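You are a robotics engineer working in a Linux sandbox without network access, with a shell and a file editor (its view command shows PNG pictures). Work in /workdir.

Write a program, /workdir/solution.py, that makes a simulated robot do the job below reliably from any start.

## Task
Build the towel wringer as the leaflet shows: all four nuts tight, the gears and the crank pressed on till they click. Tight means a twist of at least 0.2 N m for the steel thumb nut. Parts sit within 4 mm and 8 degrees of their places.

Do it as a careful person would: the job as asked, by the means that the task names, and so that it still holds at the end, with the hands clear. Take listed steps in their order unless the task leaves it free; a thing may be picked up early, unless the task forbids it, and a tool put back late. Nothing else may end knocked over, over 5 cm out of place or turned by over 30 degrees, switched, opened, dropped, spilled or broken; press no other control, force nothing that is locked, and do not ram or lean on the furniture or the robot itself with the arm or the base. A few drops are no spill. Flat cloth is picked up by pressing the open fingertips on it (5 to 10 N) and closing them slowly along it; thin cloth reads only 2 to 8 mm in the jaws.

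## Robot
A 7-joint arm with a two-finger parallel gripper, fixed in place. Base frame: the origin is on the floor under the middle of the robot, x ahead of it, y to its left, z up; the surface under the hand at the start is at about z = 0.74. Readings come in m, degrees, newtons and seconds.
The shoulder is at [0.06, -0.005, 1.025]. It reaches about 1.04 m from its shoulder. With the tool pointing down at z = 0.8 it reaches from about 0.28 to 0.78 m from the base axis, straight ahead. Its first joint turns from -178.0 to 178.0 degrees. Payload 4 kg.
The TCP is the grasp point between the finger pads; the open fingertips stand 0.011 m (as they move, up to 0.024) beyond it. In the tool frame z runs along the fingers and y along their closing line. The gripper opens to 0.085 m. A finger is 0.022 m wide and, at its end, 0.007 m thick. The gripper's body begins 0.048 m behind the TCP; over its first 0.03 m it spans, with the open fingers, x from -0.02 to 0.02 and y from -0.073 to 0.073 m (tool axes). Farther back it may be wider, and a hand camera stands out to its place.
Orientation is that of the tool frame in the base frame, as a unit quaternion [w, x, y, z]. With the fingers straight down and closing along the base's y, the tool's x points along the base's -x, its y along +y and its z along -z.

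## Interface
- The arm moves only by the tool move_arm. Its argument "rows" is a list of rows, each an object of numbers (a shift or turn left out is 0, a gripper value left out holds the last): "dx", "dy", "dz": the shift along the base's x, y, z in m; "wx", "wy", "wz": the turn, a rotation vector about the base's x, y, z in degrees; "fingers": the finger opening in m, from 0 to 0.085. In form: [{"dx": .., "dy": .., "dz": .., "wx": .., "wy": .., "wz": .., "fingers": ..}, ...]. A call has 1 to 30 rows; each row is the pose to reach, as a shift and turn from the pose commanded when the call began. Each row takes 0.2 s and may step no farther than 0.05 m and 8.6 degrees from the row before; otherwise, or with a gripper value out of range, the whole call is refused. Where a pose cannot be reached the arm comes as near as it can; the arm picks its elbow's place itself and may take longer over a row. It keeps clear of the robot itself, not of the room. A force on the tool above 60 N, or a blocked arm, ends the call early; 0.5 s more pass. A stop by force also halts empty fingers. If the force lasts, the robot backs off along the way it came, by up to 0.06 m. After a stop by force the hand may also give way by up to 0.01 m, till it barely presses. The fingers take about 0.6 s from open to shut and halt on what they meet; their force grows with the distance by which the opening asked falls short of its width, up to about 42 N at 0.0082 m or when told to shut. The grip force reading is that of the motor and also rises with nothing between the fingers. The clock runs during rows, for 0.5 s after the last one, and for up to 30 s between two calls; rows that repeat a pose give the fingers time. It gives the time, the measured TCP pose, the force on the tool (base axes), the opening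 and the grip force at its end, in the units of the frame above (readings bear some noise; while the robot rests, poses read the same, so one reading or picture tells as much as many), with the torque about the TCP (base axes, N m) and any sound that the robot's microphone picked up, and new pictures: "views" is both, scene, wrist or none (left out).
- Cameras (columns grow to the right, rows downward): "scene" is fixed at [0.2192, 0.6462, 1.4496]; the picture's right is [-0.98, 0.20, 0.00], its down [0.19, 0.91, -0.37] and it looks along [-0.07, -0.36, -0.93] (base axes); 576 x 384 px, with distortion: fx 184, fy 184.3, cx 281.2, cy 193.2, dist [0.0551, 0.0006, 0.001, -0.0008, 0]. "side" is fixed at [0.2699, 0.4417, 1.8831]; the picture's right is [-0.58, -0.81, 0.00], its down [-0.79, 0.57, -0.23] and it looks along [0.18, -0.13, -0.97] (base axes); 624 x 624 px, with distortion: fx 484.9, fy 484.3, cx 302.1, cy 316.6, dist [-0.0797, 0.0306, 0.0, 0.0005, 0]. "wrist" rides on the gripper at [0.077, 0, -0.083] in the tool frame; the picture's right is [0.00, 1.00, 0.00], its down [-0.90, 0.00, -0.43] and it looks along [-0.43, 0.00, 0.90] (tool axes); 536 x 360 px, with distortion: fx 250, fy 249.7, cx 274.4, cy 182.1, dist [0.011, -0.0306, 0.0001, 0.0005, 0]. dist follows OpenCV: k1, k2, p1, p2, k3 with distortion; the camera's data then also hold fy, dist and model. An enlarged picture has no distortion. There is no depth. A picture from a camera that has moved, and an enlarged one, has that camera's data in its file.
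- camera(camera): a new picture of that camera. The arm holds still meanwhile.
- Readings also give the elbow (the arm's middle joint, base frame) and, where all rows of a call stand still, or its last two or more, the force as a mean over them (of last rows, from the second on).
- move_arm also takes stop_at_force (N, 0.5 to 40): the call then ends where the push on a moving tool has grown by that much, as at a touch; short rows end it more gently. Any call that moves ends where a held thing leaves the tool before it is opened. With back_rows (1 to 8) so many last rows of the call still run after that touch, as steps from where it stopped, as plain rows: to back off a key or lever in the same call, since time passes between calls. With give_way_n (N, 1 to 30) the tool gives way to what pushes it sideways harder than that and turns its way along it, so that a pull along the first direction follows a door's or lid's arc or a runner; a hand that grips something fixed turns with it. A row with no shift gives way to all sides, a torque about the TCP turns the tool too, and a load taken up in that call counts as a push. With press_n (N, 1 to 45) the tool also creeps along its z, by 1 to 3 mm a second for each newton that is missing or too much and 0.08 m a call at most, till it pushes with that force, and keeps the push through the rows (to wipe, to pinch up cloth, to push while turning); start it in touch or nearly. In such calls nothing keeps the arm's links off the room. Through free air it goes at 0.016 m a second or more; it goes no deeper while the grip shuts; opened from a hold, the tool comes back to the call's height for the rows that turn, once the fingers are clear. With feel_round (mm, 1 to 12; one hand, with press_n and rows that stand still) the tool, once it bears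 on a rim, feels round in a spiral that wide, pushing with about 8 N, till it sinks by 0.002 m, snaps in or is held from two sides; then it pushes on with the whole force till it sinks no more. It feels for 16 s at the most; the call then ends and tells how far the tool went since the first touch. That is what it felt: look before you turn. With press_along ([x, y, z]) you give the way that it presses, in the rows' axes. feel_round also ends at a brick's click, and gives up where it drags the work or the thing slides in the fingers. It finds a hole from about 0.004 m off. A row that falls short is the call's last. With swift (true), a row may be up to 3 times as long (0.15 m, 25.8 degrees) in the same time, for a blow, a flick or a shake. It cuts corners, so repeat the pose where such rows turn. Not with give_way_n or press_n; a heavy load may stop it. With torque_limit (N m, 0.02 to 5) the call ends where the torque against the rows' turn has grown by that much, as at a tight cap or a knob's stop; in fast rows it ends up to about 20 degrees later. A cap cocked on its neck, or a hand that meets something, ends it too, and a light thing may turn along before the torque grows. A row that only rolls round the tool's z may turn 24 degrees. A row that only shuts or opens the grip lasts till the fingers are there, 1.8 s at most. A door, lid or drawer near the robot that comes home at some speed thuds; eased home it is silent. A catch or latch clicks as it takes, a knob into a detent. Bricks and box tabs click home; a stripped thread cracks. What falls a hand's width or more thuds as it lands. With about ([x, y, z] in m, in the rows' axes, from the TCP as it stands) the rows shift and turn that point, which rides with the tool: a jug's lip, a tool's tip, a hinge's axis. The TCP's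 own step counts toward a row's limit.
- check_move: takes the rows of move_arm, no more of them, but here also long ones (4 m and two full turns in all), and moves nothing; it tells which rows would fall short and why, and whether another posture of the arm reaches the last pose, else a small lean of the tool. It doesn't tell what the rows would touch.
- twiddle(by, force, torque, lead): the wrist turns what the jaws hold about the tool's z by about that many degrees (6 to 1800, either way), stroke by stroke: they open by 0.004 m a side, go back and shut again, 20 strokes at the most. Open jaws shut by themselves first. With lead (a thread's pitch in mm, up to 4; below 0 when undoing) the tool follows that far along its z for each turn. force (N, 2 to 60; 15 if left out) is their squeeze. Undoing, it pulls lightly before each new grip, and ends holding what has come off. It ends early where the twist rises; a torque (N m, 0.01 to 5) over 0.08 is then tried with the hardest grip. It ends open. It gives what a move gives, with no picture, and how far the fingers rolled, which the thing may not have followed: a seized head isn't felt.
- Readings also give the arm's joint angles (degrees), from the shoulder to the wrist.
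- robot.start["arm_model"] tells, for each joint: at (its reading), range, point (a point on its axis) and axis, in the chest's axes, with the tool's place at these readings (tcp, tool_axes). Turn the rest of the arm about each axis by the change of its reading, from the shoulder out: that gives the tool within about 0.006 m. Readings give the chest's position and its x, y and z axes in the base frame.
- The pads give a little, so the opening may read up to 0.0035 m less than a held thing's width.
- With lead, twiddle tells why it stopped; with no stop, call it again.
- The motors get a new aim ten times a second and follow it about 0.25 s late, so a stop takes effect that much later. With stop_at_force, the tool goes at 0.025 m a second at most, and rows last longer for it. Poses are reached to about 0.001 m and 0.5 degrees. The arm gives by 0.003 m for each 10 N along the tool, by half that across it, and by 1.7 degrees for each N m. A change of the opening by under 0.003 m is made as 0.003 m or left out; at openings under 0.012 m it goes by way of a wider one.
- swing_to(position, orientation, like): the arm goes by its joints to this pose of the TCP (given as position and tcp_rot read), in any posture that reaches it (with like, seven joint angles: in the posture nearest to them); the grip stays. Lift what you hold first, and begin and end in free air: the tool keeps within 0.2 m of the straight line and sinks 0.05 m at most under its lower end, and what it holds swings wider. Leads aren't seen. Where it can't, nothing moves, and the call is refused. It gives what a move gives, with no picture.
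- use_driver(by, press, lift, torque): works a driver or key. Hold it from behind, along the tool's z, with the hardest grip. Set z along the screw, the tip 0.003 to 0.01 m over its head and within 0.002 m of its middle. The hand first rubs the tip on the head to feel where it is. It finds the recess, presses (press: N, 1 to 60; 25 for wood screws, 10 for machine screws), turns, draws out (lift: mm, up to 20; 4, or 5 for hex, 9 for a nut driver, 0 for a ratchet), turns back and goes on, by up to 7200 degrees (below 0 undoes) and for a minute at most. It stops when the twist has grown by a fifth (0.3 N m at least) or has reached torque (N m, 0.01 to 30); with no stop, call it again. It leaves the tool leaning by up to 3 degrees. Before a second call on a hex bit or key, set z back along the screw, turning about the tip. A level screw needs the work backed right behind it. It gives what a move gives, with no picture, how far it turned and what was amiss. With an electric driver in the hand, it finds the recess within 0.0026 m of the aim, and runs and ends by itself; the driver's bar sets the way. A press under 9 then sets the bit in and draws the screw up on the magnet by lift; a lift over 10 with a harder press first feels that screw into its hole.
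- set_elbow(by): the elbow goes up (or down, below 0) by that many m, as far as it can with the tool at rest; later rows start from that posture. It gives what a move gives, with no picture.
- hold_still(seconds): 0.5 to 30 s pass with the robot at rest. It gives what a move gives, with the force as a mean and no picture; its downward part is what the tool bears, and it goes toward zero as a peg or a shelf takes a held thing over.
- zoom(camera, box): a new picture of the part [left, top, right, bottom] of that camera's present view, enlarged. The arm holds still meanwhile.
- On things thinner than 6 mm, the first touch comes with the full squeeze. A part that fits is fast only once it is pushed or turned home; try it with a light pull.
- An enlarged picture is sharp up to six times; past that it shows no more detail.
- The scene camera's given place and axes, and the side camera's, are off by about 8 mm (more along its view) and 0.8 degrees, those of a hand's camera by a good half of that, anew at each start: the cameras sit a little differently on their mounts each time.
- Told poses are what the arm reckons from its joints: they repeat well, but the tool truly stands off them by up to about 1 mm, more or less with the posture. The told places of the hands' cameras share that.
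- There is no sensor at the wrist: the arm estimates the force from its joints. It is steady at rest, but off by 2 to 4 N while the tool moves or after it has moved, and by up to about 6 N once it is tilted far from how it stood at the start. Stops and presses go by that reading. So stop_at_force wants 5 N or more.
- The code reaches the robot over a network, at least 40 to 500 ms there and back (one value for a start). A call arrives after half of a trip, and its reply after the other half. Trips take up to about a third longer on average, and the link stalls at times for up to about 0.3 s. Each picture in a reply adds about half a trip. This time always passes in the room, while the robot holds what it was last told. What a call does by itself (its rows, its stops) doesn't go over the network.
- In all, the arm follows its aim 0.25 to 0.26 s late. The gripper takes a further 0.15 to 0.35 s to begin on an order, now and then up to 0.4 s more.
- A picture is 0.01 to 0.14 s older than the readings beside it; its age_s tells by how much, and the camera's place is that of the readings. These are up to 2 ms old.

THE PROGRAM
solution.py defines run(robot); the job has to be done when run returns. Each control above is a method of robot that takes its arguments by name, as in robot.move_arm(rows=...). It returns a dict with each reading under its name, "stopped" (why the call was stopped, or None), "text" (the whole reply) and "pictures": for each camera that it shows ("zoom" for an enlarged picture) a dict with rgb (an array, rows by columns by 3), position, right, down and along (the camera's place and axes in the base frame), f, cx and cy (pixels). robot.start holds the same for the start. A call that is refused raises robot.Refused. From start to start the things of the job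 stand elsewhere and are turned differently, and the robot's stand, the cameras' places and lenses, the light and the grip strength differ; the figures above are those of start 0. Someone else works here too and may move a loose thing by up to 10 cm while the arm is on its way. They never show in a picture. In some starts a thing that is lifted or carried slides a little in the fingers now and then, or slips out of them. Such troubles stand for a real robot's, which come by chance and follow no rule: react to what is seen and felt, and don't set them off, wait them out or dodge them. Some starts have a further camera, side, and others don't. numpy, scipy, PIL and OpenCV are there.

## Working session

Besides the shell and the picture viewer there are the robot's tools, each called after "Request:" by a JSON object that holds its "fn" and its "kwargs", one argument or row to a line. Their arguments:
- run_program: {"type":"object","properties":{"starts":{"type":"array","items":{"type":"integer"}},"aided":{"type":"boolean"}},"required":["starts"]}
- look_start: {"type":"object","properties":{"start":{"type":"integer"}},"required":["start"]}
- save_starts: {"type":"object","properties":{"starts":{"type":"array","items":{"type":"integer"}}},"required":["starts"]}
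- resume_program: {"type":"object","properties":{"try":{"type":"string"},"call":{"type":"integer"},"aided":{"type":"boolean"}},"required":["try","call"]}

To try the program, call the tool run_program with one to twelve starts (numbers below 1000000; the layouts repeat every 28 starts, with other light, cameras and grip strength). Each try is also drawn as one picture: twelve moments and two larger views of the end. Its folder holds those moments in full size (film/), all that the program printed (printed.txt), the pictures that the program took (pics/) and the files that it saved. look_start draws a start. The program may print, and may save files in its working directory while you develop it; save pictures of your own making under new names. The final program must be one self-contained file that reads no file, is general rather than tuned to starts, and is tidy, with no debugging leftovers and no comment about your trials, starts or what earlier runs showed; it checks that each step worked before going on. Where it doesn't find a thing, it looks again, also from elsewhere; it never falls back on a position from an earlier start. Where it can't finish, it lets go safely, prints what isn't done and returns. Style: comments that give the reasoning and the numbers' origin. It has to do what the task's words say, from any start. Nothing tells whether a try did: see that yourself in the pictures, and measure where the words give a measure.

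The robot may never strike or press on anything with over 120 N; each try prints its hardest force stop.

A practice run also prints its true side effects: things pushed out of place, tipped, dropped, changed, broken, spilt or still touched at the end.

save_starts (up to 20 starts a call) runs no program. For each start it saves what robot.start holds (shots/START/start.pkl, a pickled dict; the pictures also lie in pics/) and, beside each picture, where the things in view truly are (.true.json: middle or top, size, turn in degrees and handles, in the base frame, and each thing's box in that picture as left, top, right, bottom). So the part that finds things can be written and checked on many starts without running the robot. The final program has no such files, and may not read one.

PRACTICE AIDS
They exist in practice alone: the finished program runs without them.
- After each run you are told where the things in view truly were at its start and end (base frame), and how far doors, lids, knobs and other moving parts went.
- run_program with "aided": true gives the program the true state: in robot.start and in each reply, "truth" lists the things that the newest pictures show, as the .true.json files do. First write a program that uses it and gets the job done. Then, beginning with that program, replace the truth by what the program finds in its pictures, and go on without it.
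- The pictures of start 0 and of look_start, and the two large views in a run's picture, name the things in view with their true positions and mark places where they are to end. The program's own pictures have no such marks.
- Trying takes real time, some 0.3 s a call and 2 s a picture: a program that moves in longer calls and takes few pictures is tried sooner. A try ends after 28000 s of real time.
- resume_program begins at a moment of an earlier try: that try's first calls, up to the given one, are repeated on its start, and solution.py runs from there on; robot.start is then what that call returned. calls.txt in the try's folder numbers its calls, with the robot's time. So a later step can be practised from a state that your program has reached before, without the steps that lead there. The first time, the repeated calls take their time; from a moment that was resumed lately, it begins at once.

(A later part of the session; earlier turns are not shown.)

```bash
cd /workdir && cat src/d_arm.py src/e_scene.py
```

```text
# ---------------------------------------------------------------------------------------------
# The arm and the hand.
# ---------------------------------------------------------------------------------------------

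# The lengths follow from robot.start["arm_model"]; the limits are its ranges less a reserve.
SHOULDER = np.array([60.0, 0.0, 1025.0])
UPPER_ARM, FOREARM, WRIST_TO_TCP = 420.8, 314.3, 309.5
JOINT_LIMITS = np.array([93, 120, 170, 140, 167, 112, 167])     # the first: short of the mast
STRAIGHTEST_ELBOW = 12
STEEPEST_UPPER_ARM = 6      # upright, the first and third joints wander against each other

# The hand camera's nominal pose in the tool frame, for choosing where to look from.
CAMERA = from_axes(Y, (-0.903, 0, -0.429), (-0.429, 0, 0.903), (77, 0, -83))
FINGERS_DOWN = turn(180 * X)
WIDE_OPEN = 85


class Trouble(Exception):
    """A step did not work out; the message tells what was seen or felt."""


def fingertip(opening):
    """How far the fingertips stand beyond the TCP: they swing on links 57 mm long."""
    return 24 - 57.15 * (0.9945 - np.sqrt(1 - ((opening / 2 - 6) / 57.15) ** 2))


@lru_cache(maxsize=None)
def finger_shape(opening):
    tip, half = fingertip(opening), opening / 2
    return Shape([*mirrored((-11, 11), (half, half + 7.5), (tip - 38, tip)),
                  *mirrored((-8, 8), (half + 7, half + 15), (tip - 38, tip - 6)),
                  *mirrored((-14, 14), (half + 1, half + 32), (tip - 64, tip - 36)),
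                  *mirrored((-20, 20), (0.6 * half, 62 + 0.13 * opening), (-110, tip - 59)),
                  slab(20, 40, -110, -68)], step=5)


# The gripping faces of the open fingers, as the camera shows them.
PAD_FACES = Shape(mirrored((-11, 11), (42.85, 42.9), (-26.5, 10.9)), step=1)


# The gripper's base, the wrist, and the camera housings on it.
WRIST_SHAPE = Shape([*lathe((-90, 39), (-135, 39), (-135, 48), (-360, 48)),
                     Box((38, 100), (-13, 13), (-130, -80)), Box((38, 80), (-47, 47), (-176, -137)),
                     Box((-54, -38), (-17, 17), (-136, -99))], step=10)


def tool_pose(joints):
    pose = shift(*SHOULDER)
    for angle, axis, link in zip(joints, (Z, Y, -Z, Y, -Z, Y, -Z),
                                 (0, UPPER_ARM, 0, FOREARM, 0, WRIST_TO_TCP, 0)):
        pose = pose @ turn(angle * axis) @ shift(z=link)
    return pose @ turn(180 * Z)


def allowed(joints):
    # Bent the other way, the wrist is kept near straight: getting farther takes a wide sweep.
    return np.all(np.abs(joints) <= JOINT_LIMITS) and joints[1] > STEEPEST_UPPER_ARM and joints[5] > -45


def posture(pose, bend=1):
    """Joint angles for a tool pose, elbow up and wrist bent to the side bend; None if none."""
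    wrist = pose[:3, 3] - WRIST_TO_TCP * pose[:3, 2] - SHOULDER
    cos = (wrist @ wrist - UPPER_ARM ** 2 - FOREARM ** 2) / (2 * UPPER_ARM * FOREARM)
    if abs(cos) > np.cos(np.radians(STRAIGHTEST_ELBOW)):
        return None
    bearing, elbow = heading(wrist), np.degrees(np.arccos(cos))
    shoulder = (heading((wrist[2], norm(wrist[:2])))
                - heading((UPPER_ARM + FOREARM * cos, FOREARM * np.sqrt(1 - cos ** 2))))
    rest = (turn(bearing * Z) @ turn((shoulder + elbow) * Y))[:3, :3].T @ pose[:3, :3]
    joints = np.array([bearing, shoulder, 0, elbow, -heading(bend * rest[:, 2]),
                       bend * angle_between(rest[:, 2], Z), heading(bend * rest[2])])
    return joints if allowed(joints) else None


def strain(joints):
    """How awkward a posture is: near a limit, with a stretched elbow or a straight wrist."""
    return (np.sum((joints / JOINT_LIMITS) ** 8) + max(0, 1.6 - joints[3] / 25)
            + max(0, 3 - abs(joints[5]) / 8) + 3 * (joints[5] < 0))


def best_posture(pose):
    """The posture with the wrist bent the usual way, else the other one, else None."""
    usual = posture(pose)
    return posture(pose, -1) if usual is None else usual


def follows(joints, poses):
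    """Whether the arm gets from a posture (or None) through near poses without a leap of a joint."""
    for pose in poses if joints is not None else ():
        before, joints = joints, posture(pose, np.sign(joints[5]) or 1)
        if joints is None or np.abs(joints - before).max() > 50:
            return False
    return joints is not None


def between(start, end, step, turn_step=8.0):
    """Poses evenly spaced on the straight way after start, up to end."""
    move, rotvec = end[:3, 3] - start[:3, 3], rotvec_of(end @ inv(start))
    count = max(1, int(np.ceil(max(norm(move) / step, norm(rotvec) / turn_step))))
    return [shift(*move * k / count) @ turn(rotvec * k / count, start[:3, 3]) @ start
            for k in range(1, count + 1)]


def sweep(start, end):
    """Postures 2.5 degrees apart on the line in the joints from start to end."""
    return np.linspace(start, end, 2 + int(np.abs(end - start).max() / 2.5))


class Arm:
    """The robot's calls, in mm and poses.

    Rows count from the pose last commanded, which is not told, and round which the arm scatters
    by 0.3 mm. It is kept in aim: taken from the reading where the robot has set it itself, and
    then bettered by the mean of further readings.
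    """

    def __init__(self, robot):
        self.robot, self.reply = robot, robot.start
        self.aim, self.readings = self.pose, 1
        self.heard = ""

    @property
    def pose(self):
        pose = shift(*1000 * np.array(self.reply["position"]))
        pose[:3, :3] = Rotation.from_quat(np.roll(self.reply["tcp_rot"], -1)).as_matrix()
        return pose

    @property
    def joints(self):
        return np.array(self.reply["joint angles"])

    @property
    def opening(self):
        return 1000 * self.reply["width"]

    def call(self, name, **arguments):
        """Make a call that moves the arm; gives why it was stopped, or None."""
        try:
            self.reply = getattr(self.robot, name)(**arguments)
        except self.robot.Refused as refusal:
            raise Trouble(f"{name} was refused: {refusal}") from None
        self.aim, self.readings = self.pose, 1
        self.heard += str(self.reply.get("heard", ""))
        return self.reply["stopped"]

    def trim(self):
        """Count the last reading toward aim; the tool must stand free."""
        self.readings = min(self.readings + 1, 4)
        miss = np.r_[(self.pose - self.aim)[:3, 3], rotvec_of(self.pose @ inv(self.aim))]
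        miss /= self.readings
        self.aim = shift(*miss[:3]) @ turn(miss[3:], self.aim[:3, 3]) @ self.aim

    def follow(self, poses, opening=None, **options):
        for done in range(0, len(poses), 30):
            part, rows, readings = poses[done:done + 30], [], self.readings
            for pose in part:
                values = np.r_[(pose - self.aim)[:3, 3] / 1000, rotvec_of(pose @ inv(self.aim))]
                rows.append(dict(zip(("dx", "dy", "dz", "wx", "wy", "wz"), values.tolist())))
                if opening is not None:
                    rows[-1]["fingers"] = float(min(opening, WIDE_OPEN)) / 1000
            if self.call("move_arm", rows=rows, **options):
                break
            if set(options) <= {"stop_at_force", "torque_limit"}:
                self.aim, self.readings = part[-1], readings
        return self.reply["stopped"]

    def move(self, pose, step=30, turn_step=8.0, **options):
        """Go straight to a pose, step mm a row; the last row is doubled to let the arm settle."""
        return self.follow(between(self.aim, pose, step, turn_step) + [pose], **options)

    def grip(self, opening):
        self.follow([self.aim], opening)

    def swing(self, joints):
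        """Go to a posture on a line in the joints."""
        poses = [tool_pose(step) for step in sweep(self.joints, joints)]
        # swing_to keeps to that line only where the tool neither strays nor dips much on it.
        stray = np.array([pose[:3, 3] for pose in poses])
        stray -= np.linspace(stray[0], stray[-1], len(stray))
        if norm(stray, axis=1).max() > 150 or stray[:, 2].min() < -35:
            return self.swing((self.joints + joints) / 2) or self.swing(joints)
        quaternion = np.roll(Rotation.from_matrix(poses[-1][:3, :3]).as_quat(), 1)
        try:
            return self.call("swing_to", position=(poses[-1][:3, 3] / 1000).tolist(),
                             orientation=quaternion.tolist(), like=joints.tolist())
        except Trouble:
            # Rows take the tool the same way, but leave the elbow's place to the arm.
            return self.follow([pose for start, end in zip([self.aim] + poses[1:], poses[1:])
                                for pose in between(start, end, 30)] + poses[-1:])


# ---------------------------------------------------------------------------------------------
# What stands where, and the ways between.
# ---------------------------------------------------------------------------------------------

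class Thing:
    def __init__(self, kind, pose):
        self.kind, self.pose = kind, pose
        self.built_in = None        # its pose in the frame's axes, once it is there

    @property
    def centre(self):
        return apply(self.pose, self.kind.shape.centre)


def gap(bodies, others, enough=30.0):
    """The least distance between two lists of (shape, pose), up to enough."""
    for one, two in itertools.product(bodies, others):
        apart = norm(apply(one[1], one[0].centre) - apply(two[1], two[0].centre))
        if apart < one[0].radius + two[0].radius + max(enough, 0):
            for (shape, pose), (other, other_pose) in ((one, two), (two, one)):
                points = apply(inv(pose) @ other_pose, other.feelers)
                near = np.all(np.abs(points - shape.centre) < shape.half + max(enough, 0), axis=1)
                if near.any():
                    enough = min(enough, shape.distance(points[near]).min())
    return enough


def depth_in(outline, points):
    """How far inside a convex outline on the table each point is."""
    return -np.max(points[:, :2] @ outline.equations[:, :2].T + outline.equations[:, 2], axis=1)


def hand_bodies(pose, opening):
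    return [(finger_shape(round(opening)), pose), (WRIST_SHAPE, pose)]


def around_shoulder(bearing, radius, height):
    return apply(turn(bearing * Z), (radius, 0, height)) + SHOULDER * (1, 1, 0)


def from_shoulder(point):
    """A point's bearing and level distance from the shoulder."""
    return heading(point - SHOULDER), norm((point - SHOULDER)[:2])


def looking(eye, target, roll=0):
    """The tool pose for a look from eye at target; unrolled, the camera is on the far side."""
    along = unit(target - eye)
    right = unit(np.cross(np.cross(along, np.cross(eye - SHOULDER, Z)), along))
    return from_axes(right, np.cross(along, right), along, eye) @ turn(roll * Z) @ inv(CAMERA)


def raised(pose, height, bend):
    """Postures for a pose taken up to a height: straight up first, then farther and farther aside."""
    out = unit((apply(pose, -WRIST_TO_TCP * Z) - SHOULDER) * (1, 1, 0))
    ways = [0 * out, -10 * out] + [far * apply(turn(angle * Z), out) for far in (25, 50, 90, 150)
                                   for angle in (180, 0, 135, -135, 90, -90)]
    for way in ways if height > pose[2, 3] else ways[:1]:
        joints = posture(shift(*way[:2], max(0, height - pose[2, 3])) @ pose, bend)
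        if joints is not None:
            yield joints


class Scene:
    def __init__(self):
        self.table = 740.0
        self.things = []
        # (shape, pose) of the robot's column, and later of the racks and of the leaflet's prop
        self.fixtures = [(Shape(lathe((-285, 120), (150, 120)), step=20), shift(*SHOULDER))]
        self.frame = None
        self.extent = None      # the outline of where the kit lay at first
        self.bounds = None      # the outline that the hand keeps within, for fear of walls

    def fence(self):
        centres = np.array([thing.centre for thing in self.things])
        self.extent = ConvexHull(np.vstack([ring(at, Z, 1, np.inf)[0] for at in centres])[:, :2])
        self.bounds = ConvexHull(np.vstack([ring(SHOULDER, Z, 420, 50)[0]] + [
            ring(at, Z, 160, 50)[0] for at in centres])[:, :2])

    def of(self, kind):
        return [thing for thing in self.things if thing.kind is kind]

    def bodies(self, *left_out):
        return [(thing.kind.shape, thing.pose) for thing in self.things if thing not in left_out]

    def move(self, thing, pose):
        thing.pose = pose
        for other in self.things:
            if thing is self.frame and other.built_in is not None:
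                other.pose = pose @ other.built_in

    def admits(self, thing):
        """Whether a new thing's place is not taken by a known one."""
        others = self.bodies() + self.fixtures * (thing.kind not in FIXTURES)
        return (gap([(thing.kind.shape, thing.pose)], others, 1) > -2
                and all(norm(thing.centre - other.centre) > 12 for other in self.things))

    def room(self, bodies, *left_out, enough=30.0):
        """How far some bodies keep from the table and from all on it, up to enough."""
        corners = np.vstack([apply(pose, shape.corners) for shape, pose in bodies])
        if self.bounds:
            enough = min(enough, depth_in(self.bounds, corners).min())
        return gap(bodies, self.bodies(*left_out) + self.fixtures,
                   min(enough, corners[:, 2].min() - self.table))
```

```bash
cd /workdir && cat src/f_grasp.py
```

```text
# ---------------------------------------------------------------------------------------------
# Where the parts go, and how to hold them for it.
# ---------------------------------------------------------------------------------------------

class Seat:
    """A part's place in the frame's axes; the gears are at the frame's +x end.

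    The part comes in against the direction out, and can first catch on something entry mm from
    home. Where the hand can't follow it all the way, it may slide the last drop mm by itself.
    The last thread mm are screwed.
    """

    def __init__(self, kind, pose, entry, drop=0, thread=0, out=Z):
        self.kind, self.pose, self.out = kind, pose, out
        self.entry, self.drop, self.thread = entry, drop, thread


LOWER_SHAFT, UPPER_SHAFT = shift(z=82.5) @ turn(90 * Y), shift(z=126.5) @ turn(90 * Y)

# In the leaflet's order. The heights are the parts' sizes added up.
SEATS = [Seat(PAN, shift(z=12), 3),
         *[Seat(BLOCK, shift(s * UPRIGHT_X, 0, 65), 88, drop=24) for s in SIDES],
         Seat(LOWER_ROLLER, LOWER_SHAFT, 30),
         *[Seat(BOARD, shift(0, s * PEG_Y, 95), 13) for s in SIDES],
         Seat(UPPER_ROLLER, UPPER_SHAFT, 36),
         *[Seat(SADDLE, shift(s * UPRIGHT_X, 0, 138), 15, drop=10) for s in SIDES],
         *[Seat(SPRING, shift(s * UPRIGHT_X, 0, 152), 10) for s in SIDES],
         Seat(BRIDGE, shift(z=180), 22),
         *[Seat(NUT, shift(*at, 188), 14, thread=6) for at in STUDS],
         Seat(GEAR, shift(113) @ LOWER_SHAFT, 31, out=X),
         Seat(GEAR, shift(113) @ UPPER_SHAFT, 12, out=X),
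         Seat(CRANK, shift(127.5) @ LOWER_SHAFT, 16, out=X)]

Grasp = namedtuple("Grasp", "pose width point cost")    # pose: the tool's, in the part's axes
# The part's pose, the tool's in its axes, and the mm by which the fingers open and the part falls.
Station = namedtuple("Station", "pose tool play drop")
Plan = namedtuple("Plan", "cost thing grasp pick place")


def pinches(point, closing, approach, width, depths, cost=0.0, leans=range(-180, 180, 15),
            lean_cost=0.02, lead=0):
    """Grasps round a point: leaning about the closing line, with the tips depths beyond it.

    On a low part, leaning pads go on by up to lead mm, so that their lowest corners bear on it.
    """
    grasps = []
    for side, lean, (rank, depth) in itertools.product(SIDES, leans, enumerate(depths)):
        pose = (from_axes(np.cross(side * closing, approach), side * closing, approach, point)
                @ shift(lead * np.sin(np.radians(2 * lean))) @ turn(lean * Y)
                @ shift(z=depth - fingertip(width)))
        grasps.append(Grasp(pose, width, np.array(point, float),
                            cost + 0.5 * rank + lean_cost * min(abs(lean), 60)))
    return grasps


def bar_pinches(middle, along, approach, width, depths, offsets, rolls=(0,)):
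    """Grasps across a long part, best near its middle and with one end in the camera's view."""
    grasps = []
    for offset, roll in itertools.product(offsets, rolls):
        rolled = apply(turn(roll * along), approach)
        deeper = np.add(depths, width / 2 * np.sin(np.radians(abs(roll))))      # for the upper finger
        for grasp in pinches(middle + offset * along, np.cross(rolled, along), rolled, width, deeper,
                             abs(offset) / 30 + abs(roll) / 3, range(-50, 51, 10), 0.01):
            ends = apply(inv(grasp.pose @ CAMERA), middle + np.outer(SIDES, 110 * along))
            shown = np.any(np.abs(ends[:, 1]) < 0.66 * ends[:, 2])
            grasps.append(grasp._replace(cost=grasp.cost + 2 * (not shown)))
    return grasps


GRASPS = {
    PAN: bar_pinches(11 * Z, X, -Z, 54, (2, -2), (0, 15, 30)),
    BLOCK: (pinches(13 * Z, X, -Z, 23, (-2, 4)) + pinches(13 * Z, Y, -Z, 34, (4, -2), 1)
            + pinches(13 * Z, Z, X, 26, (4, -2), 1)),
    LOWER_ROLLER: bar_pinches(3 * Z, Z, X, 44, (12, 7), (0, 10, -10)),
    UPPER_ROLLER: bar_pinches(0 * Z, Z, X, 44, (12, 7), (0, 10, -10)),
    BOARD: bar_pinches(4 * Z, X, -Z, 44, (8, 5, 2), (0, 20, 35, 90), (0, 5, -5, 10, -10, 15, -15)),
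    SADDLE: pinches(9.3 * Z, X, -Z, 23, (2, -1)) + pinches(9.3 * Z, Y, -Z, 34, (4, -1), 1),
    SPRING: pinches(13 * Z, X, -Z, 17.5, (3, -1)),
    BRIDGE: bar_pinches(4 * Z, X, -Z, 32, (8, 5, 2, -1), (0, 15, 28)),
    NUT: pinches(7.5 * Z, X, -Z, 25.5, (3, 0, -3)),
    GEAR: pinches(5 * Z, X, -Z, 44, (3, 0, -2.5, -6), lead=8),
    CRANK: (pinches(8 * Z, Y, -Z, 22, (3, 1, -2), lead=8)
            + pinches(61 * X + 30 * Z, X, -Z, 18.5, (8, 4, 1), 1)),
}


def likes(kind, pose):
    """The poses in which a kind looks the same as in this one."""
    return [pose @ turn(angle * Z) for angle in range(0, 360, kind.period or 10)]


def reaches(poses, grasp):
    """(effort, part's pose) for those of the poses at which the arm can hold the grasp."""
    found = []
    for pose in poses:
        tool = pose @ grasp.pose
        joints = best_posture(tool) if tool[2, 2] < -0.2 else None
        if joints is not None:
            found.append((strain(joints) + 1 + tool[2, 2] + 3 * abs(tool[2, 1]), pose))
    return sorted(found, key=first)


def finger_play(scene, thing, pose, tool, width, way, plays):
    """By how much the fingers can be open round a thing and on the way off it; None if not at all."""
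    if (scene.room(hand_bodies(tool, width), thing, enough=2) < 1.2
            or not follows(best_posture(tool), [shift(*share * way) @ tool for share in (0.3, 0.6, 1)])):
        return None
    for play in plays:
        if (gap(hand_bodies(tool, width + play), [(thing.kind.shape, pose)], 2) >= 1.5
                and all(scene.room(hand_bodies(shift(*share * way) @ tool, width + play), thing,
                                   enough=2) >= 1.2 for share in (0, 0.1, 0.25, 0.45, 0.7, 1))):
            return play
    return None


def picks_of(scene, thing, grasp, reached):
    """(effort, Station) for those of the reached poses at which the fingers get at a thing."""
    # A small thing in a tight spot may be taken askew: the jaws turn it square as they shut.
    skews = (0, 12, -12, 24, -24) if thing.kind in (BLOCK, SADDLE) else (0,)
    for skew, (effort, pose) in itertools.product(skews, reached):
        tool = turn(skew * Z, apply(pose, grasp.point)) @ pose @ grasp.pose
        play = finger_play(scene, thing, pose, tool, grasp.width, -60 * tool[:3, 2],
                           np.array([14, 9, 5]) + abs(skew) / 2)
        if play:
            hand = [body for back in (0, 25, 50) for body in hand_bodies(tool @ shift(z=-back), grasp.width)]
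            tight = 10 - gap(hand, scene.bodies(thing) + scene.fixtures, 10)
            yield (effort + (14 - play) / 8 + tight / 6 + abs(skew) / 2,
                   Station(pose, inv(pose) @ tool, play, 0))


def places_of(scene, thing, grasp, reached, seat):
    """(effort, Station) for those of the reached poses at which the fingers can leave a thing."""
    way = scene.frame.pose[:3, :3] @ seat.out * (seat.entry + 30) if seat else 40 * Z
    for (effort, pose), drop in itertools.product(reached, range(0, (seat.drop if seat else 0) + 1, 2)):
        held = shift(z=drop) @ pose
        play = finger_play(scene, thing, held, held @ grasp.pose, grasp.width, way, (8,))
        if play:
            yield effort + drop / 12, Station(pose, grasp.pose, play, drop)


def plan_move(scene, thing, start, goal, seat=None):
    """The best Plan to take a thing from start to goal (its seat, or a place on the table)."""
    kind = thing.kind
    starts, goals = likes(kind, start), likes(kind, goal)
    options = []
    for grasp in GRASPS[kind]:
        # A nut is turned about the tool's z; the crank is pushed on by its hub.
        if seat and (kind is NUT and grasp.pose[2, 2] > -0.999 or kind is CRANK and grasp.point[0]):
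            continue
        picks = reaches(starts, grasp)
        places = picks and reaches(goals, grasp)
        if places:
            options.append((grasp.cost + picks[0][0] + places[0][0], grasp, picks, places))
    best = None
    for hope, grasp, picks, places in sorted(options, key=first):
        if best and hope > best.cost - 0.2:
            break
        pick = min(itertools.islice(picks_of(scene, thing, grasp, picks), 3), key=first, default=None)
        place = pick and next(places_of(scene, thing, grasp, places, seat), None)
        if place and (not best or grasp.cost + pick[0] + place[0] < best.cost):
            best = Plan(grasp.cost + pick[0] + place[0], thing, grasp, pick[1], place[1])
    return best


def free_spots(scene, thing):
    """Spots in easy reach with the most room round them. Amid the kit, there is surely table."""
    spots = np.array([around_shoulder(bearing, radius, scene.table)
                      for bearing in range(-88, 89, 4) for radius in range(400, 641, 30)])
    spots = spots[depth_in(scene.extent, spots) > 15]
    room = np.min([shape.distance(apply(inv(pose), spots + height * Z)) - height / 2
                   for shape, pose in scene.bodies(thing) + scene.fixtures for height in (5, 90)], 0)
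    merit = np.minimum(room, thing.kind.shape.radius + 50) - norm(spots - thing.centre, axis=1) / 25
    chosen = []
    for spot in spots[np.argsort(-merit)]:
        if all(norm(spot - other) > 55 for other in chosen):
            chosen.append(spot)
    return chosen[:5]


def stopovers(scene, thing, rests):
    """Poses in which a thing can be put down, the handiest first."""
    kind = thing.kind
    for spot, rest in itertools.product(free_spots(scene, thing), rests):
        period = (kind.period or 1) if abs(rest[2, 2]) > 0.99 else 360
        for yaw in range(0, period, 45):
            pose = (shift(*spot) @ turn((from_shoulder(spot)[0] + yaw) * Z)
                    @ shift(*-apply(rest, kind.shape.centre)[:2]) @ rest)
            if gap([(kind.shape, pose)], scene.bodies(thing) + scene.fixtures) > 12:
                yield pose


def plan_stopover(scene, thing, seat):
    """A Plan that puts a thing down where it can be gripped anew for its seat, or None."""
    kind = thing.kind

    def by_way_of(rests, onward):
        # The cheapest of the first few stopovers that lead on, and the costs from each that does.
        options, costs = [], []
        for pose in stopovers(scene, thing, rests):
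            cost = onward(pose)
            if cost < np.inf:
                costs.append((cost, pose))
                plan = plan_move(scene, thing, thing.pose, pose)
                options += [(plan.cost + cost, plan)] if plan else []
            if len(options) == 6 or len(costs) == 16:
                break
        return min(options, key=first, default=(0, None))[1], sorted(costs, key=first)

    def cost_of(start, goal, seat=None):
        plan = plan_move(scene, thing, start, goal, seat)
        return plan.cost if plan else np.inf

    plan, lasts = by_way_of([kind.rests[len(kind.laid) - 1]],
                            lambda pose: cost_of(pose, scene.frame.pose @ seat.pose, seat))
    # What lies on its head, or with its top away from the robot, is stood up in two goes.
    return plan or by_way_of(
        [rest for rest in kind.rests if abs(rest[2, 2]) < 0.1],
        lambda pose: min([cost + cost_of(pose, last) for cost, last in lasts[:8]], default=np.inf))[0]


# The frame is slid by a grip across both posts of one upright, with the palm above its studs.
FRAME_GRASP = Grasp(shift(UPRIGHT_X, 0, 164) @ FINGERS_DOWN, 72, np.array([UPRIGHT_X, 0, 150]), 0)
# Drawn sideways there, a plate that bears on its corners turns about this point by itself. A turn
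# about any other point takes a torque that wrings the posts out of the fingers.
PIVOT = -130 * X


def handy(scene, pose, spare):
    """Whether the nuts, gears and crank can be put on a frame at this pose, give or take spare mm."""
    def reached(tools):
        postures = (posture(shift(*way) @ tool) for tool in tools
                    for way in spare * np.array([X, -X, Y, -Y]))
        return all(joints is not None and joints[3] > 20 for joints in postures)

    def pushes(places, slants):
        for dip, spin in slants:
            tools = [pose @ shift(out, 0, height) @ turn(spin * X) @ turn(-dip * Y)
                     @ from_axes(Z, Y, -X, 22 * X) for out, height in places]
            if reached(tools) and scene.room(hand_bodies(tools[0], 52), *scene.things) > 10:
                return True
        return False

    crank = [(CRANK.rough, pose @ shift(out) @ SEATS[-1].pose) for out in (0, 45)]
    return (reached(shift(*at) @ turn(from_shoulder(at)[0] * Z) @ FINGERS_DOWN
                    for at in apply(pose, [(*stud, 255) for stud in STUDS]))
            and pushes(((180, 82), (118, 82), (160, 126)), ((30, 0), (30, 25), (30, -25)))
            and pushes(((182, 82), (135, 82)), ((30, 0), (45, 0)))
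            and scene.room(crank, *scene.things) > 5 + spare / 8)


def frame_grip(way):
    """The handier tool pose, in the frame's axes, for sliding it through some poses; or None."""
    options = []
    for roll in (0, 180):
        grip = FRAME_GRASP.pose @ turn(roll * Z)
        path = [posture(pose @ shift(z=up) @ grip) for pose in way for up in (0, 70)]
        if all(joints is not None for joints in path) and np.ptp(path, axis=0).max() < 180:
            options.append((max(map(strain, path)), grip))
    return min(options, key=first, default=(0, None))[1]


def plan_slide(scene):
    """The least slide that makes the frame handy: its poses, and the loose things in its way.

    Held by one end, it is drawn lengthways, turned, and drawn again. The poses have that end at +x.
    """
    frame, best = scene.frame, None
    riding = [thing for thing in scene.things if thing is frame or thing.built_in is not None]
    small = [thing for thing in scene.things if thing.kind.shape.radius < 70 and thing not in riding]
    options = [((abs(pull) + abs(more)) / 50 + abs(angle) / 20, start, pull, angle, more)
               for start in likes(FRAME, frame.pose) for pull in range(-80, 201, 20)
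               for angle in range(-60, 61, 5) for more in range(-90, 91, 30)]
    for cost, start, pull, angle, more in sorted(options, key=first):
        if best and cost > best[0]:
            break
        end = start @ shift(pull) @ turn(angle * Z, PIVOT) @ shift(more)
        if (depth_in(scene.extent, apply(end, np.outer(SIDES, UPRIGHT_X * X))).min() < -20
                or not any(handy(scene, pose, 12) for pose in likes(FRAME, end))):
            continue
        way = [start @ shift(a * pull) @ turn(b * angle * Z, PIVOT) @ shift(c * more)
               for a, b, c in np.clip((np.arange(13)[:, None] - (0, 4, 10)) / (4, 6, 2), 0, 1)]
        bodies = [(FRAME.rough, pose) for pose in way]
        if (frame_grip(way) is not None
                and gap(bodies, scene.bodies(*riding, *small) + scene.fixtures) > 10):
            blocking = [thing for thing in small if gap(bodies, [(thing.kind.shape, thing.pose)]) < 14]
            if not best or cost + 2 * len(blocking) < best[0]:
                best = cost + 2 * len(blocking), way, blocking
    if not best:
        raise Trouble("there is no room to bring the frame within reach")
    return best[1:]
```

```bash
cd /workdir && cat src/g_look.py
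```

```text
# ---------------------------------------------------------------------------------------------
# Getting about and finding things.
# ---------------------------------------------------------------------------------------------

BUMP = 15                               # N; well over the drift of the force reading
BERTH = 18                              # mm that a fast move keeps from all things
SURE = 0.22                             # edge support times colour likeness that counts as seen


class Scout:
    """Moves the hand through free air, and keeps the scene up to date with the hand's camera."""

    def __init__(self, robot):
        self.robot, self.arm, self.scene = robot, Arm(robot), Scene()
        self.held, self.hold = None, None       # the thing in the fingers, and its pose there
        self.mount = np.eye(4)
        picture = robot.camera(camera="wrist")["pictures"]["wrist"]
        # Above the fingers, most of the first picture is table.
        self.white = np.median(picture["rgb"][60:240].reshape(-1, 3), axis=0)
        self.lens = View(picture, self.mount, self.white)
        self.camera = inv(self.arm.pose) @ self.lens.told

    def clearance(self, pose, enough):
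        """How far the hand and its load keep from all else at a pose, up to enough."""
        bodies = hand_bodies(pose, self.arm.opening)
        if self.held:
            bodies.append((self.held.kind.shape, pose @ self.hold))
        return self.scene.room(bodies, self.held, enough=enough)

    def passable(self, poses, margin):
        return all(self.clearance(pose, margin) >= margin for pose in poses)

    def sweeps_free(self, *postures, margin=BERTH):
        return all(self.passable(map(tool_pose, sweep(*leg)), margin)
                   for leg in zip(postures, postures[1:]))

    def open_to(self, opening):
        if not self.held and abs(opening - self.arm.opening) > 1.5:
            self.arm.grip(opening)

    def above(self, pose, joints, height, margin=BERTH):
        """A posture like joints at a height, with a free straight way to a pose; None if none."""
        tightest = self.clearance(pose, 2) - 1
        for option in raised(pose, height, np.sign(joints[5]) or 1):
            way = between(pose, tool_pose(option), 12)
            # The wrist's two rolls may trade against each other, but neither can go round.
            if (np.abs(option - joints).max() < 120 and self.passable(way[-1:], margin)
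                    and self.passable(way, tightest)):
                return option
        return None

    def route(self, goal, joints):
        """Postures, from above the tool to above a pose, between which the arm can swing freely."""
        ups, overs = [], []
        for height in self.scene.table + np.arange(70, 440, 30):
            for options, end in ((ups, (self.arm.aim, self.arm.joints)), (overs, (goal, joints))):
                option = self.above(*end, height)
                options += [] if option is None else [option]
            if ups and overs and self.sweeps_free(ups[-1], overs[-1]):
                return ups[-1], overs[-1]
        # No height will do by itself, so wider and wider detours are tried.
        dice = np.random.default_rng(0)
        for width in np.linspace(0.3, 1.5, 300) if ups and overs else ():
            up, over = dice.choice(ups), dice.choice(overs)
            via = (up + over) / 2 + width * dice.normal(size=7) * (10, 15, 0, 20, 30, 25, 40)
            if allowed(via) and via[3] > STRAIGHTEST_ELBOW and self.sweeps_free(up, via, over):
                return up, via, over
        raise Trouble("there is no free way")

    def travel(self, goal):
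        """Go up, over and down to a pose, no higher than the things on the way ask for."""
        arm, joints = self.arm, best_posture(goal)
        if joints is None:
            raise Trouble("a pose is out of reach")
        if np.abs(joints - arm.joints).max() < 30:
            if self.passable(between(arm.aim, goal, 12), 60):
                return self.freely(arm.move(goal))
            if self.passable(between(arm.aim, goal, 12), 3):
                return self.ease(goal)
        up, *onward = self.route(goal, joints)
        log("route", len(onward), tool_pose(up)[2, 3] - self.scene.table)
        if norm((tool_pose(up) - arm.aim)[:3, 3]) > 2:
            self.freely(arm.move(tool_pose(up), 20))
        if not self.sweeps_free(arm.joints, onward[0], margin=BERTH - 6):
            onward.insert(0, up)        # the elbow has wandered, and is set right first
        for joints in onward:
            self.freely(arm.swing(joints))
        if norm((goal - arm.aim)[:3, 3]) > 2:
            self.ease(goal)

    def ease(self, goal):
        """Go straight to a pose near things, slowly enough to stop at an unforeseen touch."""
        start = self.arm.aim
        if self.arm.move(goal, 15, stop_at_force=BUMP):
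            stopped = self.arm.reply["stopped"]
            self.arm.move(between(self.arm.aim, start, 15)[0], 5)
            self.freely(stopped)
        self.arm.trim()

    @staticmethod
    def freely(stopped):
        if stopped:
            raise Trouble(f"a move through free air ended early ({stopped})")

    def pixel_of(self, point):
        self.lens.pose = self.arm.pose @ self.camera @ self.mount
        self.lens.hand = hand_bodies(self.arm.pose, self.arm.opening)[:1]
        return self.lens.project(point)

    def picture(self, target=None, radius=0):
        """A new view; with a target, enlarged to radius mm round it (six times at most)."""
        if target is None:
            picture = self.robot.camera(camera="wrist")["pictures"]["wrist"]
        else:
            middle, size = self.pixel_of(target), self.lens.size
            half = np.minimum(max(30, radius * self.lens.scale(target)) * size / size[1], size / 2)
            middle = np.clip(middle, half, size - half)
            box = np.r_[middle - half, middle + half].tolist()
            picture = self.robot.zoom(camera="wrist", box=box)["pictures"]["zoom"]
        view = View(picture, self.mount, self.white)
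        view.hand = hand_bodies(self.arm.pose, self.arm.opening)[:1]
        return view

    def past(self, views, *left_out):
        """The views, knowing that all things but those left out may hide something."""
        for view in views:
            view.blockers = self.scene.bodies(*left_out)
        return views

    def overview(self, bearing, radius):
        """A look at the table from 440 mm above it, where the hand clears all that stands there."""
        eye = around_shoulder(np.clip(bearing, -88, 88), 410 + 0.29 * radius, self.scene.table + 440)
        return looking(eye, around_shoulder(bearing, radius, self.scene.table))

    def find_frame(self):
        """Find the frame, and calibrate the camera's mount and the table's height on it."""
        guesses, rest = [], shift(z=self.scene.table)
        self.arm.grip(WIDE_OPEN)
        for bearing, enough in ((25, 0.55), (60, 0.3), (-10, 0.2), (-45, 0.12), (-75, 0.12)):
            self.freely(self.arm.swing(posture(self.overview(bearing, 520))))
            view = self.picture()
            guesses += [(score * likeness([view], FRAME, pose), pose)
                        for score, pose in scan(view, FRAME, rest)]
            score, pose = max(guesses, key=first, default=(0, None))
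            log("frame", score)
            if score > enough:
                break
        else:
            raise Trouble("the frame is not to be seen")
        middle = apply(pose, 110 * Z)
        bearing, radius = from_shoulder(middle)
        views, pad_views = [], []
        for aside, nearer, roll in ((24, 90, 0), (0, 80, 75), (0, 30, 0), (-24, 90, 0), (0, 80, -75)):
            eyes = [around_shoulder(bearing + share * aside, max(420, radius - nearer) + out,
                                    self.scene.table + 420)
                    for share in (1, 0.7, 0.4) for out in (0, 30, 60, 90)]
            postures = [posture(looking(eye, middle, share * roll)) for share in (1, 0.6) for eye in eyes]
            joints = next((joints for joints in postures if joints is not None), None)
            if joints is not None:
                self.freely(self.arm.swing(joints))
                pad_views.append((self.picture(apply(self.arm.pose, -8 * Z), 40), self.arm.pose))
                pad_views[-1][0].hand = []
                views += [self.picture(apply(pose, (s * UPRIGHT_X, 0, 120)), 95) for s in SIDES]
        self.mount, pose = calibrate(views, FRAME.shape, pose, PAD_FACES, pad_views)
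        pose, support = fit(views, FRAME.shape, pose, (1, 1, 0.1, 0.02, 0.02, 1), (1,))
        log("mount", self.mount[:3, 3], rotvec_of(self.mount), pose[:3, 3], heading(pose[:, 0]), support, len(views))
        if support < SURE:
            raise Trouble("the frame does not look as expected")
        self.scene.table, self.scene.frame = pose[2, 3], Thing(FRAME, pose)
        self.scene.things.append(self.scene.frame)

    def close_up(self, thing, views=(), doubt=ON_TABLE, reaches=(5, 3, 2, 1.2, 0.8)):
        """Fit a thing in a new enlarged view and the given ones: its pose, score and all views."""
        kind = thing.kind
        views = self.past([*views, self.picture(thing.centre, kind.shape.radius + 6)], thing)
        if kind is CRANK:
            doubt = np.maximum(doubt, (0, 0, 0.7, 3, 3, 0))     # it lies on its hub and handle
        pose, _ = fit(views, kind.shape, thing.pose, doubt, reaches)
        _, support = fit(views[-1:], kind.shape, pose, doubt, ())
        log("close_up", kind.name, pose[:3, 3], (pose - thing.pose)[:3, 3], rotvec_of(pose @ inv(thing.pose)), "%.2f %.2f" % (support, likeness(views[-1:], kind, pose)))
        return pose, support, views

    def confirm(self, thing, stands):
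        """Refine and score a guess in an enlarged view, from the stand that shows it best."""
        outline = apply(thing.pose, thing.kind.shape.corners)

        def merit(stand):
            return (stand[1].sees(outline, 10).mean() - norm(stand[1].eye - thing.centre) / 1500
                    + 0.03 * (norm((stand[0] - self.arm.pose)[:3, 3]) < 5))

        stand = max(stands, key=merit)[0]
        if norm((stand - self.arm.pose)[:3, 3]) > 5:
            self.travel(stand)
        thing.pose, support, views = self.close_up(thing)
        score = support * likeness(views, thing.kind, thing.pose) ** 0.6
        if score > SURE and thing.kind in SHAFT_ENDS:
            end, ways = SHAFT_ENDS[thing.kind], [thing.pose, thing.pose @ turn(180 * X)]
            shown = [fit([self.picture(apply(way, end.centre), 30)], end, way, [0.3] * 6, (1,))[1]
                     for way in ways]
            log("ends", np.array(shown))
            thing.pose = ways[int(np.argmax(shown))]
            score *= max(shown) > min(shown) + 0.1
        return score

    def search(self, kinds, stands, fallen=False):
        """Add to the scene those missing things of the kinds that the stands' views show."""
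        scene = self.scene
        for kind in kinds:
            if len(scene.of(kind)) == kind.count:
                continue
            rests = [shift(z=scene.table) @ rest for rest in kind.laid + kind.rests * fallen]
            tried = []
            for hint, pose in candidates(self.past([view for _, view in stands]), kind, rests):
                thing = Thing(kind, pose)
                plain = sum(score > 2 * SURE for score, _ in tried)
                if hint < 0.15 or len(scene.of(kind)) + plain >= kind.count:
                    break
                near = [score for score, other in tried if norm(thing.centre - other.centre) < 15]
                if scene.admits(thing) and len(near) < 2 and sum(near) < 2 * SURE:
                    log("candidate", kind.name, "%.2f" % hint, thing.centre)
                    tried.append((hint if kind is LEAFLET else self.confirm(thing, stands), thing))
            for score, thing in sorted(tried, key=first, reverse=True):
                if score > 1.4 * SURE and len(scene.of(kind)) < kind.count and scene.admits(thing):
                    scene.things.append(thing)
                    if kind in FIXTURES and not fallen:
                        scene.fixtures.append((FIXTURES[kind], thing.pose))

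    def look_from(self, places):
        """The stands (tool pose, view) of overviews at those (bearing, radius) that can be got at."""
        stands = []
        for pose in itertools.starmap(self.overview, places):
            if posture(pose) is not None and self.passable([pose], BERTH):
                self.travel(pose)
                self.open_to(WIDE_OPEN)
                stands.append((self.arm.pose, self.picture()))
        return stands

    def missing(self, kinds=KINDS):
        return [kind for kind in kinds if len(self.scene.of(kind)) < kind.count]

    def survey(self, kinds=KINDS, fallen=False):
        """Look over the whole table for what is missing, then again from farther out."""
        bearing, _ = from_shoulder(self.scene.frame.centre)
        rounds = ([(aside, 420) for aside in (-66, -44, -22, 0, 22, 44)]
                  + [(aside, 700) for aside in (32, 10, -12, -36)],
                  [(aside, 620) for aside in (-55, -25, 0, 20)]
                  + [(aside, 350) for aside in (33, 11, -11, -33, -55)])
        for places in rounds:
            if self.missing(kinds):
                stands = self.look_from([(bearing + aside, out) for aside, out in places])
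                self.search(kinds, stands, fallen)
```

```bash
cd /workdir && cat src/h_work.py
```

```text
# ---------------------------------------------------------------------------------------------
# Taking things and putting them down.
# ---------------------------------------------------------------------------------------------

TOUCH = 7       # N; the force reading is off by up to 4 N while the arm moves


class Handler(Scout):
    """Grips things, keeps track of how they sit in the fingers, and sets them on the table."""

    def __init__(self, robot):
        super().__init__(robot)
        self.grasp = None
        self.gripped = None     # the pose in the fingers that the held thing is expected to keep

    def feel(self, way, step, force=TOUCH):
        """Shift the tool by way, step mm a row, or till it touches; gives the mm left to go."""
        arm = self.arm
        end, left = arm.aim[:3, 3] + way, norm(way)
        for _ in range(4):
            before, stopped = left, arm.move(shift(*left * unit(way)) @ arm.aim, step,
                                             stop_at_force=force)
            left = (end - arm.pose[:3, 3]) @ unit(way)
            # The reading's drift can stop it too; only a real touch does so twice in one place.
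            if not stopped or before - left < 1 or left < 2:
                break
            step = 1 if left < 10 else 2
        log("feel", way, "left %.1f" % left)
        return left

    def find_again(self, thing):
        """Look for a thing that is not where it was: nearby first, then all over the table."""
        bearing, radius = from_shoulder(thing.centre)
        self.scene.things.remove(thing)
        stands = self.look_from([(bearing + aside, np.clip(radius - 40, 400, 720))
                                 for aside in (12, -8)])
        self.search([thing.kind], stands, fallen=True)
        self.survey([thing.kind], fallen=True)

    def check_place(self, thing):
        thing.pose, support, _ = self.close_up(thing)
        if support < 1.5 * SURE:
            self.find_again(thing)

    def take(self, plan):
        """Grip a thing as planned and lift it, looking at it till the fingers stand round it."""
        arm, thing, grasp, pick = self.arm, plan.thing, plan.grasp, plan.pick
        thing.pose = pick.pose
        log("take", thing.kind.name, "%.1f" % plan.cost, thing.centre, grasp.pose[:3, 3], grasp.pose[:3, 2], plan.pick.play, plan.place.drop)

        def still_there(within):
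            pose, support, _ = self.close_up(thing)
            if support < SURE or norm((pose - thing.pose)[:3, 3]) > within:
                self.ease(thing.pose @ pick.tool @ shift(z=-55))
                self.find_again(thing)
                raise Trouble("it was no longer where it had been seen")
            thing.pose = pose

        self.open_to(grasp.width + pick.play)
        self.travel(thing.pose @ pick.tool @ shift(z=-55))
        still_there(7)
        tool = thing.pose @ pick.tool
        self.ease(tool @ shift(z=-35))
        left = self.feel(35 * tool[:3, 2], 4)
        still_there(2.5 + thing.kind.shape.radius / 60)
        if left > 2.5:
            self.ease(tool @ shift(z=-55))
            raise Trouble("the fingers met something on their way to it")
        arm.grip(0)
        # The jaws centre it and square it up; along their faces it stays where it lay.
        off = apply(inv(arm.pose) @ thing.pose, grasp.point) - apply(inv(grasp.pose), grasp.point)
        self.held, self.grasp = thing, grasp
        self.hold = self.gripped = shift(*off * (1, 0, 1)) @ inv(grasp.pose)
        log("gripped", thing.kind.name, arm.opening, off)
        self.check_grip()
        self.feel(8 * Z, 2, 20)
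        above = self.above(arm.aim, arm.joints, arm.aim[2, 3] + 30, 1)
        self.ease(tool @ shift(z=-55) if above is None else tool_pose(above))
        self.measure_hold()

    def holding(self):
        return self.held and -5 < self.arm.opening - self.grasp.width < 3

    def check_grip(self):
        if not self.holding():
            raise Trouble(f"the fingers read {self.arm.opening:.0f} mm, not {self.grasp.width:.0f}")

    def measure_hold(self):
        """Look how the held thing sits in the fingers; gives the views, which show more besides."""
        self.check_grip()
        thing, shape, tool = self.held, self.held.kind.shape, self.arm.pose
        if shape.radius < 70:
            views = [self.picture(apply(tool @ self.hold, shape.centre), max(42, shape.radius + 5))]
        else:
            ends = apply(self.hold, np.outer(SIDES, 0.8 * shape.half * (shape.half > 70)))
            views = [self.picture(), self.picture(apply(tool, ends[np.argmax(ends[:, 0])]), 38)]
        self.past(views, thing)
        basis = tool @ shift(*apply(self.gripped, self.grasp.point))
        roll = 2 if thing.kind is BOARD else 0.3       # gripped aslant, a board may square itself up
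        # One camera tells depth poorly, so the depth at which the thing was gripped holds, unless
        # the picture is clearly better explained by its having slid.
        pose, support = fit(views, shape, tool @ self.gripped, (1.2, 0.5, 0.01, roll, 0.4, 0.5),
                            (2, 1.2, 0.8, 0.6), basis)
        # A slide goes downward along the pads' faces, and may tilt it about the closing line.
        down = unit(-tool[2, :3] * (1, 0, 1))
        basis = basis @ from_axes(np.cross(Y, down), Y, down, 0 * Z)
        slides = [motion((0, 0, far, 0, tilt, 0)) for far in (0, 5) for tilt in (0, 7, -7)]
        slid, better = max((fit(views, shape, basis @ slide @ inv(basis) @ tool @ self.gripped,
                                (0.1, 0.7, 4, 2, 8, 1), (4, 2.5, 1.5, 0.8), basis)
                            for slide in slides), key=itemgetter(1))
        log("hold", *[x for p, s in ((pose, support), (slid, better)) for d in [inv(basis) @ p @ inv(tool @ self.gripped) @ basis] for x in (d[:3, 3].round(1), rotvec_of(d).round(1), "%.2f" % s)], "SLID" * int(better > support + 0.08))
        if better > support + 0.08:
            pose, support, self.gripped = slid, better, inv(tool) @ slid
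        if support < SURE:
            raise Trouble("it does not sit in the fingers as it should")
        self.hold, thing.pose = inv(tool) @ pose, pose
        return views

    def place_for(self, goal, seat=None):
        """The Station at goal for the thing as it now sits in the fingers, or None."""
        grasp = self.grasp._replace(pose=inv(self.gripped))
        reached = reaches(likes(self.held.kind, goal), grasp)
        return next(places_of(self.scene, self.held, grasp, reached, seat), (0, None))[1]

    def has_slid(self):
        change = self.gripped @ self.grasp.pose
        return norm(rotvec_of(change)) > 3 or norm(change[:3, 3]) > 4

    def let_go(self, play):
        self.arm.grip(self.grasp.width + play)
        self.held.pose, self.held = self.arm.pose @ self.hold, None

    def put_down(self, place=None):
        """Set the held thing on the table, at a planned place or where there is room."""
        thing = self.held
        if place is None or self.has_slid():
            places = map(self.place_for, stopovers(self.scene, thing, thing.kind.rests))
            place = next(filter(None, places), place)
        if place is None:
            raise Trouble("there is no way to put it down")
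        self.travel(shift(z=30) @ place.pose @ inv(self.hold))
        self.ease(shift(z=10) @ place.pose @ inv(self.hold))
        self.feel(-10.5 * Z, 1.5)
        self.let_go(place.play)
        self.ease(shift(z=40) @ self.arm.aim)
        thing.pose = place.pose
        self.check_place(thing)
```

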